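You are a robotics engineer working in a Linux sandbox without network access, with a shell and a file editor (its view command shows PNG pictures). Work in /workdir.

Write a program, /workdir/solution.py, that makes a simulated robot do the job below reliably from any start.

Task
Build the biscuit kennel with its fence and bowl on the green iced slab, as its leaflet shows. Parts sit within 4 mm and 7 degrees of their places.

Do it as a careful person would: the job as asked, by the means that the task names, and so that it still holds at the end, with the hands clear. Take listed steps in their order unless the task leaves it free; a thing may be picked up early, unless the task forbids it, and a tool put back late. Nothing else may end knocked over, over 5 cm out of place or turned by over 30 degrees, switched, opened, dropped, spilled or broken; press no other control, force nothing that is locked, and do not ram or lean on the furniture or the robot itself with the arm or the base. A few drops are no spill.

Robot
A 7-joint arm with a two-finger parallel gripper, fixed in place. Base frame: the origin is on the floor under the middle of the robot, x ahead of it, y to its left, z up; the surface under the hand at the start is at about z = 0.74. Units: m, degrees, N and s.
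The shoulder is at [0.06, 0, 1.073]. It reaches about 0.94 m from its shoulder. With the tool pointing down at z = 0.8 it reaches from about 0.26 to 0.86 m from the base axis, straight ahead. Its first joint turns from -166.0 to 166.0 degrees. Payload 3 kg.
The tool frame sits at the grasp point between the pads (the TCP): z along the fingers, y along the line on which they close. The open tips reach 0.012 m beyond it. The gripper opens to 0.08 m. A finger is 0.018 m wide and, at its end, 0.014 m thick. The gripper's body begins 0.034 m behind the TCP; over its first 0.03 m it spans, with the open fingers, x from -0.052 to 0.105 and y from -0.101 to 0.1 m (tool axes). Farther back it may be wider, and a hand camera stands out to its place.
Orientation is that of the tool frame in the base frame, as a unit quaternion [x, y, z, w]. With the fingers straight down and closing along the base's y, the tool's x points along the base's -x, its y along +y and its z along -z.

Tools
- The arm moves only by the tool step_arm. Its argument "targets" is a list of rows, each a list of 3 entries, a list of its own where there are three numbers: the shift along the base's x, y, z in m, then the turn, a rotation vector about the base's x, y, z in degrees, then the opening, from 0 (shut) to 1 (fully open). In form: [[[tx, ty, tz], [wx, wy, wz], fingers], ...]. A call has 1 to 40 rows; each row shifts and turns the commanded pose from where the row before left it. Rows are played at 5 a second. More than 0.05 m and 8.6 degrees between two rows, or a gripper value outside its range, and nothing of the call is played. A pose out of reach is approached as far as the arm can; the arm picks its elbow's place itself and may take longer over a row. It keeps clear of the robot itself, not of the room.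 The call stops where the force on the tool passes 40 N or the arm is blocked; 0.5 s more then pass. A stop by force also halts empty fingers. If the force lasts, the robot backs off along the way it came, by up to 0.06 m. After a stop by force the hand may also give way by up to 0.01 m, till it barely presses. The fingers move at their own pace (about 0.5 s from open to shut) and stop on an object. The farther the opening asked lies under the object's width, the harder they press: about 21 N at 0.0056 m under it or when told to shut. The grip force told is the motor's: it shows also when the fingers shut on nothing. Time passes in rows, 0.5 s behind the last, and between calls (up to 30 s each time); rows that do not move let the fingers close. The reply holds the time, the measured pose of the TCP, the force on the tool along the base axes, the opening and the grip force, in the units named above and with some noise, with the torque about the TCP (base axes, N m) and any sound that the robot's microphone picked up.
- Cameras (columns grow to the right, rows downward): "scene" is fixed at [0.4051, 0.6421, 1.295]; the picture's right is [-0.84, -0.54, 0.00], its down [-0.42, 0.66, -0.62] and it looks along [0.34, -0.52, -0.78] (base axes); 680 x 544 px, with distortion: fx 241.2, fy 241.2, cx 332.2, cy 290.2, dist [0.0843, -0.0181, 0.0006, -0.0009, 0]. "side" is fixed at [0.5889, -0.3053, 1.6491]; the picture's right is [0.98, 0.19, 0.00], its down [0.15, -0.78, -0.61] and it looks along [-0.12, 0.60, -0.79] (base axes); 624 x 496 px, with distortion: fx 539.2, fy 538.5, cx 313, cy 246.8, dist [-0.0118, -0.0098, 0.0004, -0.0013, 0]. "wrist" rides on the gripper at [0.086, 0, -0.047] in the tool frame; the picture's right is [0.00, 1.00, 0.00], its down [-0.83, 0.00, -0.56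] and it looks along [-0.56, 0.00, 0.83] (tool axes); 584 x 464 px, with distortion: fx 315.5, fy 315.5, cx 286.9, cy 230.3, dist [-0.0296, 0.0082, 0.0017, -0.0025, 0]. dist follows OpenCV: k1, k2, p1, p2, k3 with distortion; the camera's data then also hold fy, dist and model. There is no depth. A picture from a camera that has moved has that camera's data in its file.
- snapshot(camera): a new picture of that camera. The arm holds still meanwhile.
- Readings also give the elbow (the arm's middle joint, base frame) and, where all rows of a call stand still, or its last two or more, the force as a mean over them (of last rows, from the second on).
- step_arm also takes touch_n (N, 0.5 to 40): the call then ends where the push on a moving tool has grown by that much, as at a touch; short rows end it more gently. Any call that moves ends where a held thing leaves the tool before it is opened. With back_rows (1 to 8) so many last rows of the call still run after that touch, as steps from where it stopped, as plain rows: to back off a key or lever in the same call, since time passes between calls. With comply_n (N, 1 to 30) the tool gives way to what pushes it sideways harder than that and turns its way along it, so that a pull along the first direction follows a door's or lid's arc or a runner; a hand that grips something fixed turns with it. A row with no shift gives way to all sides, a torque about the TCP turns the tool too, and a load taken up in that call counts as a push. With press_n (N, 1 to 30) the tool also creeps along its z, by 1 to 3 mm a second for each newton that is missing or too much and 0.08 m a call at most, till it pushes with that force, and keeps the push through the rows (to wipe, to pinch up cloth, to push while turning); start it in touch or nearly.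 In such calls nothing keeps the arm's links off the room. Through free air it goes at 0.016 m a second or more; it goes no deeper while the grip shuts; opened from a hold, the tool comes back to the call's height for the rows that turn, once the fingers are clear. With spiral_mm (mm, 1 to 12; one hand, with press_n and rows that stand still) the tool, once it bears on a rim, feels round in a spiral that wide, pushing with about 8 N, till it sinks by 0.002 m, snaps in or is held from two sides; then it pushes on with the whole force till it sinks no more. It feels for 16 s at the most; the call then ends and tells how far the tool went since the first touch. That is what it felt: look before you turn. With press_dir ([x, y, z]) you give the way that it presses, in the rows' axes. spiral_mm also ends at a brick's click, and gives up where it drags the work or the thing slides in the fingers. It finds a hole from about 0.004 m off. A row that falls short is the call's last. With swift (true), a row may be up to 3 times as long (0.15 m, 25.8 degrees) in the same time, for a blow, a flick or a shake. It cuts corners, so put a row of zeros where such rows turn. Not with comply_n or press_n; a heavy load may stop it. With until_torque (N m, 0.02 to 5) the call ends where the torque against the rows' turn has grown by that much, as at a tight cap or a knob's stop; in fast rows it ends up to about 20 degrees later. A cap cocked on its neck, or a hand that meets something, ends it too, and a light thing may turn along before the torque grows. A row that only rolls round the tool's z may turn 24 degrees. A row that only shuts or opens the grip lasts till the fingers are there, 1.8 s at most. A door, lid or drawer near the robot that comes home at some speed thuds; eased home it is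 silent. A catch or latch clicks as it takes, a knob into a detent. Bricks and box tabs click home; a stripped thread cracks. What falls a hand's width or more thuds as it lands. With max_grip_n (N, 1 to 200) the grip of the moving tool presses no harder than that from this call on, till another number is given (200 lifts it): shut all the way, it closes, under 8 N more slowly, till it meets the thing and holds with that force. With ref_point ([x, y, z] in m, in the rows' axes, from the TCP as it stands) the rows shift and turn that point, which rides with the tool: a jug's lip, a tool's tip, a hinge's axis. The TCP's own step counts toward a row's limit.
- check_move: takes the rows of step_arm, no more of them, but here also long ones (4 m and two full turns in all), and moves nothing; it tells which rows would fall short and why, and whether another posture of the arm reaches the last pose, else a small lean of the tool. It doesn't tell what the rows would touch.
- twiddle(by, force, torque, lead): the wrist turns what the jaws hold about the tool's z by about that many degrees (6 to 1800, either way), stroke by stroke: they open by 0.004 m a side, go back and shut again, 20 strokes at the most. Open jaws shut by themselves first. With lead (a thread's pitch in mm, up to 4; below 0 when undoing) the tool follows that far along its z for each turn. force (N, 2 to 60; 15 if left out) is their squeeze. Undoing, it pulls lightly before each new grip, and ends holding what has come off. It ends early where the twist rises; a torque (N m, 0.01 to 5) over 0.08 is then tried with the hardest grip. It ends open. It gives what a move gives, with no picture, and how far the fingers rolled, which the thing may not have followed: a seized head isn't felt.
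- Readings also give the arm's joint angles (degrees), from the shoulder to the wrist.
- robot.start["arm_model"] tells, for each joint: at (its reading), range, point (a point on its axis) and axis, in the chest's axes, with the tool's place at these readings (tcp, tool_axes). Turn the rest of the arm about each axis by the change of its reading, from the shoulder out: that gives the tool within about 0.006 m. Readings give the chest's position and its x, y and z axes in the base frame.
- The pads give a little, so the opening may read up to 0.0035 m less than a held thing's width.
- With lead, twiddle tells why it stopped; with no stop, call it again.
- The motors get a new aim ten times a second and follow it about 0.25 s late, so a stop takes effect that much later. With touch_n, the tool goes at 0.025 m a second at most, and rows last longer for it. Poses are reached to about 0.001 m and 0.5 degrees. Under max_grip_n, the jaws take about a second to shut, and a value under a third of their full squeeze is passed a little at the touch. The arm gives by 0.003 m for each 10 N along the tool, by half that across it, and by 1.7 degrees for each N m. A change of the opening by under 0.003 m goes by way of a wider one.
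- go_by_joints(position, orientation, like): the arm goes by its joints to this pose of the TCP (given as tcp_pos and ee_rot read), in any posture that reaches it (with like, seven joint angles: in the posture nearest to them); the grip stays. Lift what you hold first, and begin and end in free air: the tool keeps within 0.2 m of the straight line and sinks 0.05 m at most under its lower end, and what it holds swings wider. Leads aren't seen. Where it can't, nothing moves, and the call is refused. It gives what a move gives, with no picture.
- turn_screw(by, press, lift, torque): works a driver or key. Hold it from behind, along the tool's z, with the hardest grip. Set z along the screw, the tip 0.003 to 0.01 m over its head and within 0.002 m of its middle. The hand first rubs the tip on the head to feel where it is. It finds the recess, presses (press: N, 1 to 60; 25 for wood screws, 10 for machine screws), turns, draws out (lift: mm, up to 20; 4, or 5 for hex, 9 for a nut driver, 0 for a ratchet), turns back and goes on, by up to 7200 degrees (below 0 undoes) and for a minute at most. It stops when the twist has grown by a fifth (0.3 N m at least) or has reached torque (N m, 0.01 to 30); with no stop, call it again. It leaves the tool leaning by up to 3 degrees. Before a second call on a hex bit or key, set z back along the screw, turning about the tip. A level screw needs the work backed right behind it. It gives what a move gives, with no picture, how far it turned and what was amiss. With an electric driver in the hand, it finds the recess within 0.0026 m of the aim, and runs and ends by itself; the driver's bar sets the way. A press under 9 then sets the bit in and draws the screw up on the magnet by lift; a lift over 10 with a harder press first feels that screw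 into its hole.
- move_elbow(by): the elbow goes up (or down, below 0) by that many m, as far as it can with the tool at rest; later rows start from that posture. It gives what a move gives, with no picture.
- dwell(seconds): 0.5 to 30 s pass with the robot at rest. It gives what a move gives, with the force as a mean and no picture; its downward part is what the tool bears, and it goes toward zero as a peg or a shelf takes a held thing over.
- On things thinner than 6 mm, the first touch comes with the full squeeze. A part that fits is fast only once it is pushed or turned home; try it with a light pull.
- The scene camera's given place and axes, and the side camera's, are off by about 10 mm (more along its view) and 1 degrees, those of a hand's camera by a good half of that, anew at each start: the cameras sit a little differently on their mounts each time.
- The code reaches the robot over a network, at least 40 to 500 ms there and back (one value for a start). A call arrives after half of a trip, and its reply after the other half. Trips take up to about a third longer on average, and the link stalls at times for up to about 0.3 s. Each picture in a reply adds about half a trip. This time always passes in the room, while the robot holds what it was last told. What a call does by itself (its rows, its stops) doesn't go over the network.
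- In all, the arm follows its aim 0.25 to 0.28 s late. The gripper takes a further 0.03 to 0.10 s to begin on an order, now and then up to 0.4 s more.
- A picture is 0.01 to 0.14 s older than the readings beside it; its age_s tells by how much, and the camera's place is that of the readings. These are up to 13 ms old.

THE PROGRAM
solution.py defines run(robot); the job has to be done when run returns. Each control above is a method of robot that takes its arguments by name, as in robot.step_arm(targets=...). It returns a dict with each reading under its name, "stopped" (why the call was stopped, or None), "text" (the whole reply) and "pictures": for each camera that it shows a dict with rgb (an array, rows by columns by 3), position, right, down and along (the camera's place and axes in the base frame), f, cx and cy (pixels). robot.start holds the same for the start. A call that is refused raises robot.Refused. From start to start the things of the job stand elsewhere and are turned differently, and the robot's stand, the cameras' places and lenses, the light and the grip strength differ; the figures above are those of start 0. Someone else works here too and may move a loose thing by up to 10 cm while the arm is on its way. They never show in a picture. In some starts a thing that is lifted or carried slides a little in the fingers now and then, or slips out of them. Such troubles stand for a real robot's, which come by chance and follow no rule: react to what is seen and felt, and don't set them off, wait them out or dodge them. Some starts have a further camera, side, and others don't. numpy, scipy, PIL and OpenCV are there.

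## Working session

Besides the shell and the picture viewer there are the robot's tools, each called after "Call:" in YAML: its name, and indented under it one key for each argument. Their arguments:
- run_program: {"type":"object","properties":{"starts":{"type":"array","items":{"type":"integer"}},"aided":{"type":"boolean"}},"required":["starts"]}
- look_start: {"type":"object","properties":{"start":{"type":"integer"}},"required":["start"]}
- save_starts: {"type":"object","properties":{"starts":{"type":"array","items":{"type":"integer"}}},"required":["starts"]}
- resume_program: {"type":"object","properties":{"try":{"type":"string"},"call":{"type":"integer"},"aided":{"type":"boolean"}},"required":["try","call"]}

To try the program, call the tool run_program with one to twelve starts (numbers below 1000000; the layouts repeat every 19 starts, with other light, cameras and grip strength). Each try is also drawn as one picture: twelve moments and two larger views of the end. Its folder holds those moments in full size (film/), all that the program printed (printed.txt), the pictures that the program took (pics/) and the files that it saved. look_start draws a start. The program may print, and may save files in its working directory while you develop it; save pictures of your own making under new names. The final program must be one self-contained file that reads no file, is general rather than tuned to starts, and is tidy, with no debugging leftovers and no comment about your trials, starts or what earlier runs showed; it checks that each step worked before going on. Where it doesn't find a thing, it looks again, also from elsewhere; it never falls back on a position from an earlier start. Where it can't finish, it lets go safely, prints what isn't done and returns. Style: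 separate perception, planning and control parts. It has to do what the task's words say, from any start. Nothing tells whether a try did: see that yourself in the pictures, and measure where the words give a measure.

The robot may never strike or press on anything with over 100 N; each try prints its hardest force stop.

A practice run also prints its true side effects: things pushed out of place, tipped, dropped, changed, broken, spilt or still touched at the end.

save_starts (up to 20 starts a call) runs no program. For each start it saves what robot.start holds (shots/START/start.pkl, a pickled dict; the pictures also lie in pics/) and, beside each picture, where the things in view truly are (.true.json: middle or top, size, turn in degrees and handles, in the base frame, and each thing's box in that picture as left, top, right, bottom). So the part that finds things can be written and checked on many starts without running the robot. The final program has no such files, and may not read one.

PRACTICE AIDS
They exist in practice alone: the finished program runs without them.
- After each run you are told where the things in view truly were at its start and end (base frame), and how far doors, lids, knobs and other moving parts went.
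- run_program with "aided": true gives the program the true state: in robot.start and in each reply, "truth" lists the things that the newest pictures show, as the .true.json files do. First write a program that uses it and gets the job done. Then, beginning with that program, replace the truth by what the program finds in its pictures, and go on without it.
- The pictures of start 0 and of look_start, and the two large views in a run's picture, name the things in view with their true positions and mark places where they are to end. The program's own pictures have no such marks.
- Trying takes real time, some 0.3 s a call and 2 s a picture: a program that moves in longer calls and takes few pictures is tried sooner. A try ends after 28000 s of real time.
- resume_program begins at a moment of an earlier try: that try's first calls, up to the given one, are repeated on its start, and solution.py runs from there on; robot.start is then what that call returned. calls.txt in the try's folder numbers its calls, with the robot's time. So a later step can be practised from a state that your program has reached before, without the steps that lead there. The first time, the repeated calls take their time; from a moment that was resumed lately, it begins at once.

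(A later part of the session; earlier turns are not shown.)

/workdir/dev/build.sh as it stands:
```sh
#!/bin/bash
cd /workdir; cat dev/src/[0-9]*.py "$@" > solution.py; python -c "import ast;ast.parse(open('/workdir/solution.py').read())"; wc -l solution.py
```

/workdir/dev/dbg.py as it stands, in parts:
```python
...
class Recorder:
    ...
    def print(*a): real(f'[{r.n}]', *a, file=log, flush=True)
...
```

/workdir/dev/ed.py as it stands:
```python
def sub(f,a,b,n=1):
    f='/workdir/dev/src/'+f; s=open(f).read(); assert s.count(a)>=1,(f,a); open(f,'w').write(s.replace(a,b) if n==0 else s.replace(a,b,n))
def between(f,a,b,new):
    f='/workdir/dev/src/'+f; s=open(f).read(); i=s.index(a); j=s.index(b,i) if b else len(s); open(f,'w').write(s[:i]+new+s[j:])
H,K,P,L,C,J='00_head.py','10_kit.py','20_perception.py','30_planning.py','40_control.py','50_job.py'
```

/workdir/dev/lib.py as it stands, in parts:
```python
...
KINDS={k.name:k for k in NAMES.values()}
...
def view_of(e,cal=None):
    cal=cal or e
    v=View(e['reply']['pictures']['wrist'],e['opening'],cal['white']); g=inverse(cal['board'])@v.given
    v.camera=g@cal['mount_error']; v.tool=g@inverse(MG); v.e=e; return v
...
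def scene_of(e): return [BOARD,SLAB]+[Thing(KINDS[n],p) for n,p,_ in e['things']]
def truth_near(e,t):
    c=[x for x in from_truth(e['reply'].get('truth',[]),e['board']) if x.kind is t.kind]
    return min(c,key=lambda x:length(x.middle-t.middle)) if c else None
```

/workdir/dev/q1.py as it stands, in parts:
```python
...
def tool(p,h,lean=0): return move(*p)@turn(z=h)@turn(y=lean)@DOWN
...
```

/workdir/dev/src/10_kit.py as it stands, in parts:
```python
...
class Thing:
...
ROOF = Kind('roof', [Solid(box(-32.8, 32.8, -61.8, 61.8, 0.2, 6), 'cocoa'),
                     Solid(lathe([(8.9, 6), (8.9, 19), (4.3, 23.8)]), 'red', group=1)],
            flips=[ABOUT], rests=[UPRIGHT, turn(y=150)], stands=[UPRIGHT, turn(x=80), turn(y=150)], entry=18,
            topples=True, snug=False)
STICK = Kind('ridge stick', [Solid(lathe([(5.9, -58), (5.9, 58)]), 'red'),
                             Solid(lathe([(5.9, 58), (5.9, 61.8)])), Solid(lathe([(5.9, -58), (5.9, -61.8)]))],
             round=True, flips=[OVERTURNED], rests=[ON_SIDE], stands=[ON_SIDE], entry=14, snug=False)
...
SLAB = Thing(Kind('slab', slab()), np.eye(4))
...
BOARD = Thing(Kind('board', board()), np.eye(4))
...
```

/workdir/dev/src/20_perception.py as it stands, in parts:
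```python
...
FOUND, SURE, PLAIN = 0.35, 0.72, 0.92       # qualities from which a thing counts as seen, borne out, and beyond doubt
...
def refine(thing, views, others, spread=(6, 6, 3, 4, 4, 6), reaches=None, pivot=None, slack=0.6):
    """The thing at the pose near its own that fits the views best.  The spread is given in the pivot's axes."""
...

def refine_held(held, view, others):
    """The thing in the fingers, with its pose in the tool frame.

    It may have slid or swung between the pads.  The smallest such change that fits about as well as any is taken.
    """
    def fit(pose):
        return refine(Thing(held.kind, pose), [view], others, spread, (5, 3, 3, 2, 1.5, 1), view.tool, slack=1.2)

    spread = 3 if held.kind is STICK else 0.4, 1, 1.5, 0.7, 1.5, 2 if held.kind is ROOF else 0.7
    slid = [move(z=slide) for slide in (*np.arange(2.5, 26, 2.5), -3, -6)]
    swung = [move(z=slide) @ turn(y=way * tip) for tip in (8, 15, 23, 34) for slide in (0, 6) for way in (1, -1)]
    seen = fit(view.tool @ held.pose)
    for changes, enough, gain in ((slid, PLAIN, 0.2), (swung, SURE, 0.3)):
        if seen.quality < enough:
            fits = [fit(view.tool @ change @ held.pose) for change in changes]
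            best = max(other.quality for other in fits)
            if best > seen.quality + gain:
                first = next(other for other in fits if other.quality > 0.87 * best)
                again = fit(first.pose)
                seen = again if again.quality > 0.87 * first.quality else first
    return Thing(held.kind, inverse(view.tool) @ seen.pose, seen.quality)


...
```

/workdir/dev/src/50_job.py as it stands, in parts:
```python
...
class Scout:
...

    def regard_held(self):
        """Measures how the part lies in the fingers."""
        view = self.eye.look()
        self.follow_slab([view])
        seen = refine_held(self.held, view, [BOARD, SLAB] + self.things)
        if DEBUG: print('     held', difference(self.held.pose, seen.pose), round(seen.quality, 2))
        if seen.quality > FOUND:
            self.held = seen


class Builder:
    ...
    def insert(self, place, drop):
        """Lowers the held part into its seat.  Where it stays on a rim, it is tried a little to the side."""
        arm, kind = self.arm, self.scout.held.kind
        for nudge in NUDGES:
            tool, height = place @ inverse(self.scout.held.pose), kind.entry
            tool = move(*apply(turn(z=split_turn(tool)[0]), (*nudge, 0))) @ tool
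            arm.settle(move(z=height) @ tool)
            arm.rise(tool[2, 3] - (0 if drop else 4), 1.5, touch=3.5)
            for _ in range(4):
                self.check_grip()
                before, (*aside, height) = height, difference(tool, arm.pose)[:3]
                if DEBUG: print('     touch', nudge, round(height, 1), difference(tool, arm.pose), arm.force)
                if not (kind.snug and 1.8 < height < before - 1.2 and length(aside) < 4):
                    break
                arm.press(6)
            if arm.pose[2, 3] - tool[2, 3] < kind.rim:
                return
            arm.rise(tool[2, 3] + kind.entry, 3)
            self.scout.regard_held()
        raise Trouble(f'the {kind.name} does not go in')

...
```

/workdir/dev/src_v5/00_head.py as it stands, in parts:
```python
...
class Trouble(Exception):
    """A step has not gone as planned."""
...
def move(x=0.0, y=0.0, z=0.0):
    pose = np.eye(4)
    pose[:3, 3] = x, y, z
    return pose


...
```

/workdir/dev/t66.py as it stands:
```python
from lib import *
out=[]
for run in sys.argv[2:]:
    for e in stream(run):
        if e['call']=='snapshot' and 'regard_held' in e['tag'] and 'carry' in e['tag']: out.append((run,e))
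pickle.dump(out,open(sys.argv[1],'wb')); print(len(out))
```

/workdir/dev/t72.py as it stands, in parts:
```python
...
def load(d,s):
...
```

View /workdir/dev/a.png

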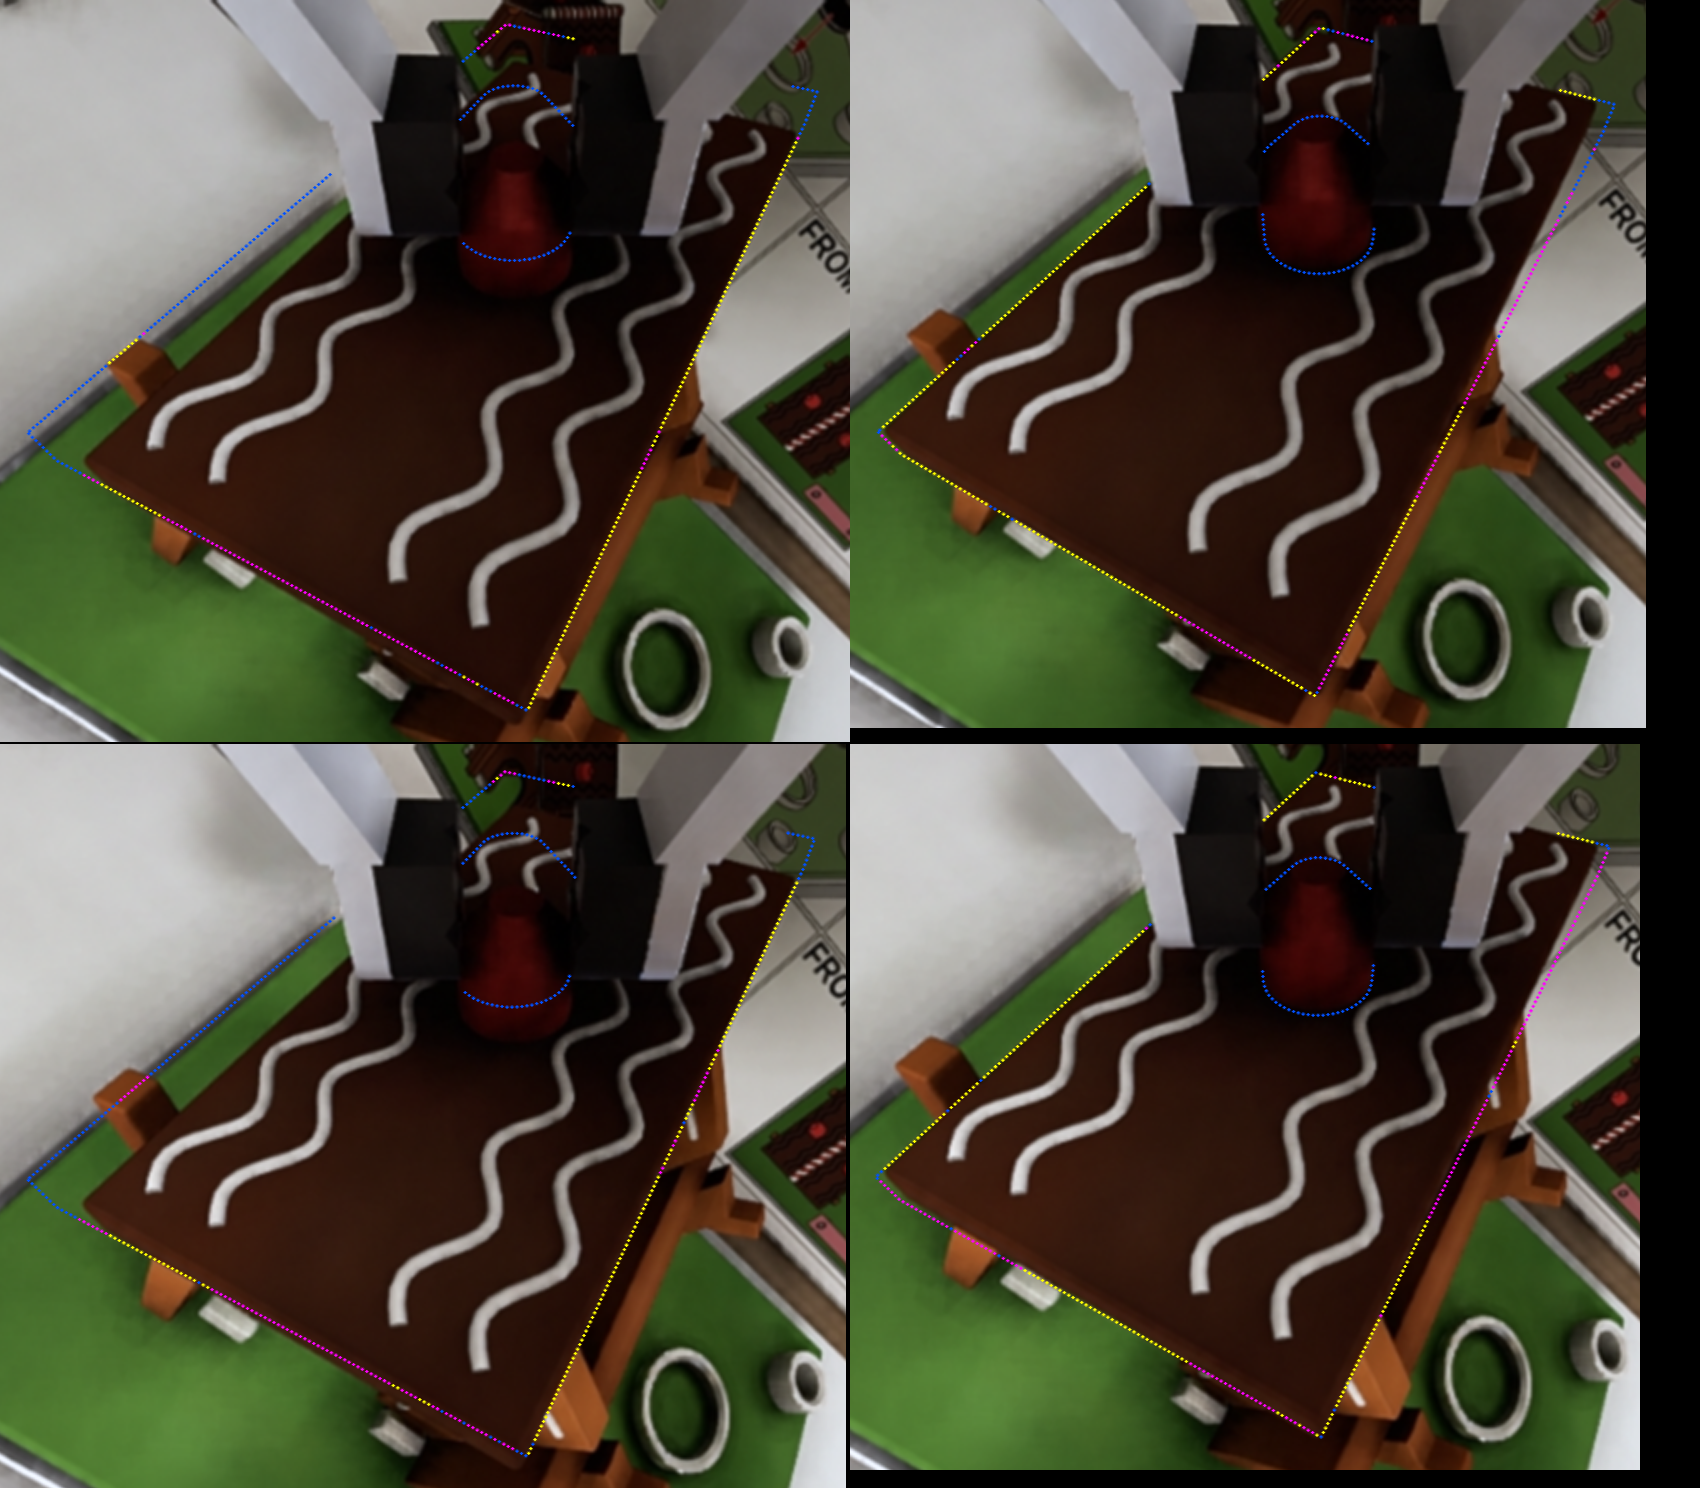

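```bash
cd /workdir/dev; python t66.py held23.pkl $(cd ../runs; ls -d 022* 023*); cat > t74.py <<'EOF'
from lib import *
D=pickle.load(open('held23.pkl','rb')); k=int(sys.argv[1]); out=[]
Z=(0,*np.arange(2.5,26,2.5),-3,-6)
for run,e in D[k::2]:
    v=view_of(e); held=Thing(KINDS[e['held'][0]],e['held'][1]); others=scene_of(e); t=Thing(held.kind,v.tool@held.pose); tr=truth_near(e,t)
    if not tr: continue
    spread = 3 if held.kind is STICK else 0.4, 1, 1.5, 0.7, 1.5, 2 if held.kind is ROOF else 0.7
    row=[]
    for z in Z:
        f=refine(Thing(held.kind,v.tool@move(z=z)@held.pose),[v],others,spread,(5,3,3,2,1.5,1),v.tool,slack=1.2); row.append((*((tr.middle-f.middle)@v.tool[:3,:3]),f.quality))
    out.append((run,e['n'],held.kind.name,(tr.middle-t.middle)@v.tool[:3,:3],np.array(row)))
pickle.dump(out,open(f'/tmp/h{k}.pkl','wb'))
EOF
python t74.py 0 & python t74.py 1; wait; cat > t75.py <<'EOF'
import pickle,numpy as np
np.set_printoptions(suppress=True,precision=1,linewidth=200)
D=pickle.load(open('/tmp/h0.pkl','rb'))+pickle.load(open('/tmp/h1.pkl','rb'))
for k in sorted({d[2] for d in D}):
    E=[d for d in D if d[2]==k]; q=np.array([d[4][0,3] for d in E if abs(d[3][2])<2.5])
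    print(k,len(E),'q0 min/med %.2f %.2f'%(q.min(),np.median(q)))
    for run,n,_,s,r in E:
        b=r[:,3].argmax()
        if abs(s[2])>2.5 or (abs(r[b,2])>2.5): print('   ',run,n,'true',s,'q0 %.2f err %.1f | best %.2f err %.1f'%(r[0,3],r[0,2],r[b,3],r[b,2]))
EOF
python t75.py
```

```text
229
bowl 16 q0 min/med 0.51 0.84
    023_start221 232 true [ 0.5 -0.1  2. ] q0 0.73 err 2.3 | best 0.94 err 3.3
closed gable 17 q0 min/med 0.63 1.08
    023_start212 65 true [0.7 0.2 0.8] q0 0.63 err 0.4 | best 0.77 err -6.1
    023_start212 62 true [ 1.3  0.3 18.9] q0 0.28 err 18.8 | best 0.91 err -1.2
doorway gable 16 q0 min/med 0.84 1.10
    023_start223 120 true [-0.4  0.4 -0.1] q0 1.14 err -0.7 | best 1.14 err -4.6
post 64 q0 min/med 0.40 1.00
    022_start205 279 true [-0.6 -0.3  2.7] q0 0.49 err 2.6 | best 0.78 err 0.5
    023_start213 413 true [0.3 0.5 3.2] q0 0.53 err 3.1 | best 0.97 err 0.4
    023_start218 298 true [-1.   0.5  0.8] q0 0.72 err 0.7 | best 0.84 err -4.0
rail 32 q0 min/med 0.65 1.00
ridge stick 16 q0 min/med 0.57 1.61
    023_start213 231 true [ 0.1  0.1 -0.3] q0 1.61 err 0.7 | best 1.64 err -2.5
roof 35 q0 min/med 0.34 0.78
    023_start215 172 true [0.9 1.4 8.6] q0 0.65 err 8.4 | best 0.82 err -0.3
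    023_start216 168 true [-0.7  0.7 -0.4] q0 0.63 err -0.7 | best 0.79 err -6.1
side wall 33 q0 min/med 0.74 1.10
    023_start221 127 true [-0.3 -0.4  0.1] q0 1.17 err -0.1 | best 1.17 err 2.5
    023_start223 141 true [-0.  -0.1 16.9] q0 0.43 err 16.7 | best 1.07 err -1.0
    022_start205 124 true [-0.1 -0.1  1. ] q0 0.83 err 0.8 | best 0.88 err -3.8
    022_start210 106 true [-0.1  0.2  0.8] q0 1.01 err 0.3 | best 1.05 err -3.6
    023_start214 130 true [ 0.5 -0.1  0.1] q0 1.15 err -0.4 | best 1.17 err -4.7
    023_start223 144 true [-0.5 -0.4 -0.7] q0 0.80 err -0.6 | best 1.05 err -5.5
```

```bash
cd /workdir/dev; python - <<'EOF'
from ed import *
sub(P,'def refine_held(held, view, others):','def refine_held(held, view, others, margin):')
sub(P,"""    It may have slid or swung between the pads.  The smallest such change that fits about as well as any is taken.
""","""    It may have slid or swung between the pads.  Where that fits better by the margin, the smallest such change that
    fits about as well as any is taken.
""")
sub(P,"((slid, PLAIN, 0.2), (swung, SURE, 0.3))","((slid, PLAIN, margin), (swung, SURE, margin + 0.1))")
sub(J,"def regard_held(self):","def regard_held(self, margin=0.2):")
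sub(J,"refine_held(self.held, view, [BOARD, SLAB] + self.things)","refine_held(self.held, view, [BOARD, SLAB] + self.things, margin)")
sub(J,"""            self.scout.regard_held()
        raise Trouble(f'the {kind.name} does not go in')""","""            self.scout.regard_held(margin=0.1)          # a part that stops short may well have slid
        raise Trouble(f'the {kind.name} does not go in')""")
EOF
for t in t22 t23 t39; do echo "--- $t"; cat $t.py; done
```

```text
--- t22
from lib import *
# truth changes over time
run=sys.argv[1]; last={}; prevn={}
F=None
for e in stream(run):
    if 'board' in e and e.get('n',0)>60 and F is None: F=e['board']
for e in stream(run):
    r=e['reply']
    if 'truth' not in r or not r.get('pictures'): continue
    for t in r['truth']:
        p=apply(inverse(F),np.array(t['centre'])*1000); k=t['name']
        old=last.setdefault(k,[])
        near=[o for o in old if length(o[0]-p)<2.5 and abs(o[1]-t['tilt'])<3]
        if near: near[0][2]=e.get('n',0)
        else:
            if e.get('n',0)>48: print(e.get('n'),'t=%.0f'%r.get('clock',0),'/'.join(e['tag'][1:]),k,p.round(1),'yaw',t['yaw']+45,'tilt',t['tilt'])
            old.append([p,t['tilt'],e.get('n',0)])
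for k,o in last.items():
    if len(sys.argv)>2 and sys.argv[2] in k: print(k,[(a.round(),b,c) for a,b,c in o])
--- t23
from lib import *
run=sys.argv[1]; a,b=int(sys.argv[2]),int(sys.argv[3]); ims=[]
for e in stream(run):
    if a<=e.get('n',-1)<=b:
        r=e['reply']
        if 'tcp_pos' in r:
            T=inverse(e['board'])@frame(Rotation.from_quat(r['ee_rot']).as_matrix(),np.array(r['tcp_pos'])*1000)
            print(e['n'],'/'.join(e['tag'][2:]),'t',r['clock'],T[:3,3].round(1),'h %.0f lean %.0f'%(split_turn(T)[0],length(split_turn(T)[1])),'F',(np.array(r['wrist_force'])@e['board'][:3,:3]).round(1),'op',round(r['opening']*1000,1),r['grip_force'],len(e['args'].get('targets',[])),r['stopped'])
            if len(sys.argv)>4: print(r['text'])
        elif e['call']=='snapshot':
            print(e['n'],'snapshot',[(t['name'],apply(inverse(e['board']),np.array(t['centre'])*1000).round(1),t['yaw'],t['tilt']) for t in r.get('truth',[]) if 'board' in t['name'] or 'bowl' in t['name'] or 'slab' in t['name']])
            ims.append(bgr(view_of(e))[::-1,::-1])
if ims: sheet(ims,min(3,len(ims)))
--- t39
from lib import *
# offsets of each seated part by the last truth that showed it
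def final(run):
    last={}; board=None
    for e in stream(run):
        if e['call']!='snapshot': continue
        for t in from_truth(e['reply'].get('truth',[]),e['board']):
            for q in leaflet():
                if q.kind is t.kind and length(t.middle-apply(q.pose,q.kind.middle))<14: last[q.name]=t.middle-apply(q.pose,q.kind.middle)
    return last
for r in sys.argv[1:]:
    l=final(r); print(r,len(l),{k:v.round(1) for k,v in l.items() if length(v)>1.9 or 'stick' in k},flush=True)
```

```bash
cd /workdir/dev; python t39.py $(cd ../runs; ls -d 022* 023*); grep -h "seated" ../runs/023*/log.txt | sed 's/.*seated \[//; s/\]//' | sort -n | tail -12 | tr '\n' ';'
```

```text
022_start205 14 {'ridge stick': array([ 0.1,  0.4, -1.3])}
022_start207 14 {'ridge stick': array([ 0.1, -0.4, -0.7])}
022_start208 14 {'right roof': array([ 1.3,  1.4, -0. ]), 'ridge stick': array([-0.2,  1.4, -0.3])}
022_start210 14 {'right roof': array([ 0.8,  2.2, -0.3]), 'ridge stick': array([-0.1,  0.2, -0.6])}
023_start212 14 {'ridge stick': array([ 0.8, -0.1, -0.8])}
023_start213 14 {'right roof': array([ 1.4,  1.5, -0.5]), 'ridge stick': array([ 0.5,  0.8, -0.8])}
023_start214 14 {'ridge stick': array([ 0.1,  0.3, -0.8])}
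023_start215 14 {'ridge stick': array([-0.7,  0. , -0.6])}
023_start216 14 {'ridge stick': array([ 0. , -0.2, -0.3])}
023_start217 14 {'ridge stick': array([ 0.5, -2.3, -1.1]), 'side rail': array([-0.3, -1.9, -0.8])}
023_start218 14 {'ridge stick': array([ 0.1,  0.6, -0.8])}
023_start219 14 {'right roof': array([ 1.4, -1.7, -0.4]), 'ridge stick': array([ 1.3,  1.1, -0.7])}
023_start220 14 {'left roof': array([-0.9, -2.7, -0.2]), 'ridge stick': array([ 0.6,  0.2, -0.5])}
023_start221 14 {'ridge stick': array([ 0. , -0.3, -0.7])}
023_start222 14 {'ridge stick': array([ 0.9,  0.3, -0.4])}
023_start223 14 {'ridge stick': array([-0.1,  0.8, -0.6])}
1.5 0.1;1.6 0. ;1.6 0. ;1.6 0.1;1.6 0.2;1.6 0.2;1.6 0.3;1.6 0.3;1.7 0.5;1.8 0. ;2.3 0.2;2.5 0.3;
```

View /workdir/runs/023_start220/film.png

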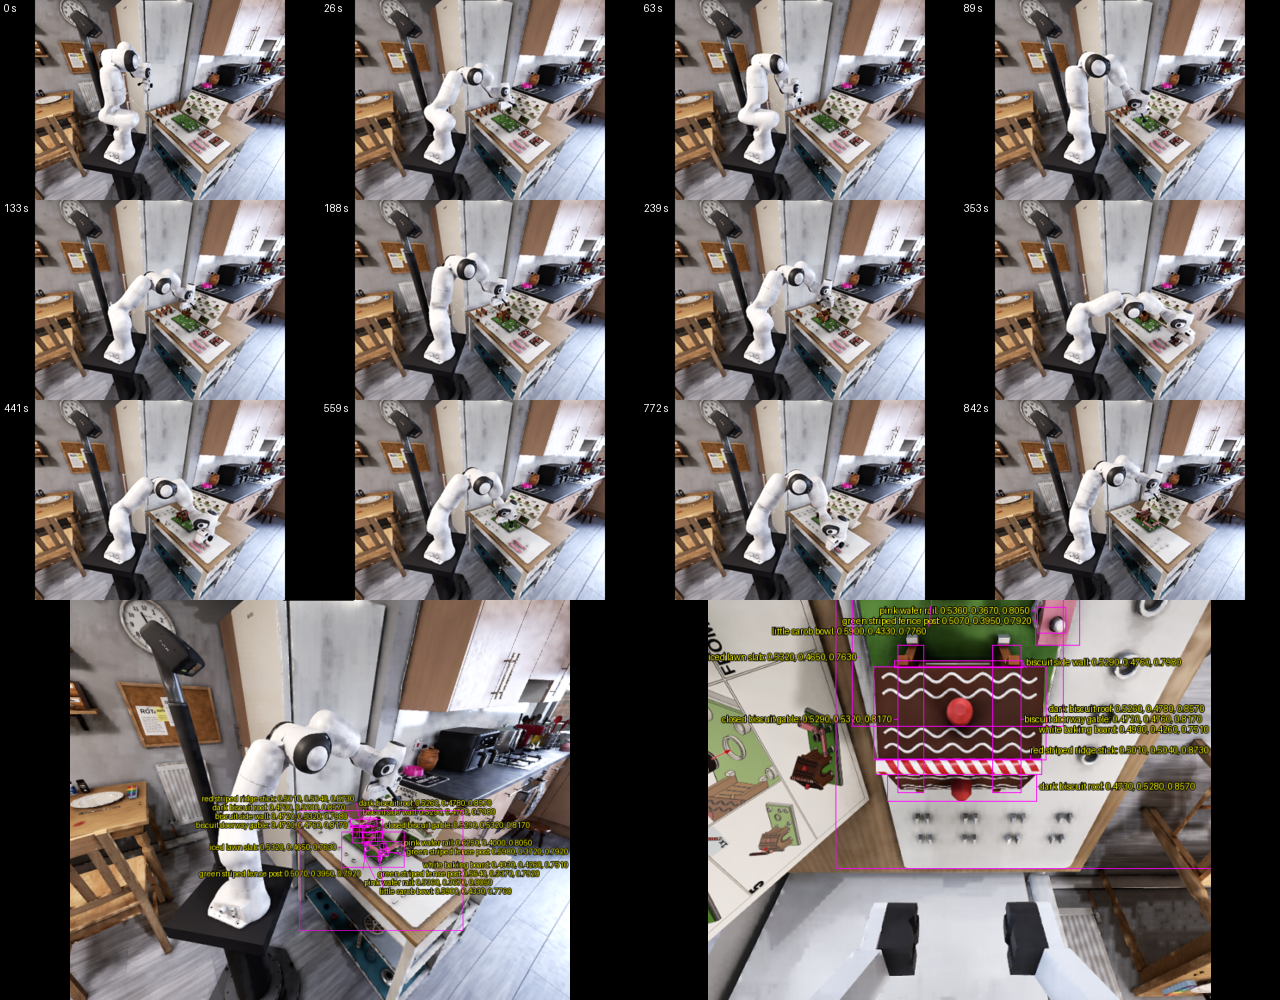

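```bash
cd /workdir/dev; rm -rf src_v6; cp -r src src_v6; ./build.sh dev/dbg.py
```

```text
2206 solution.py
```

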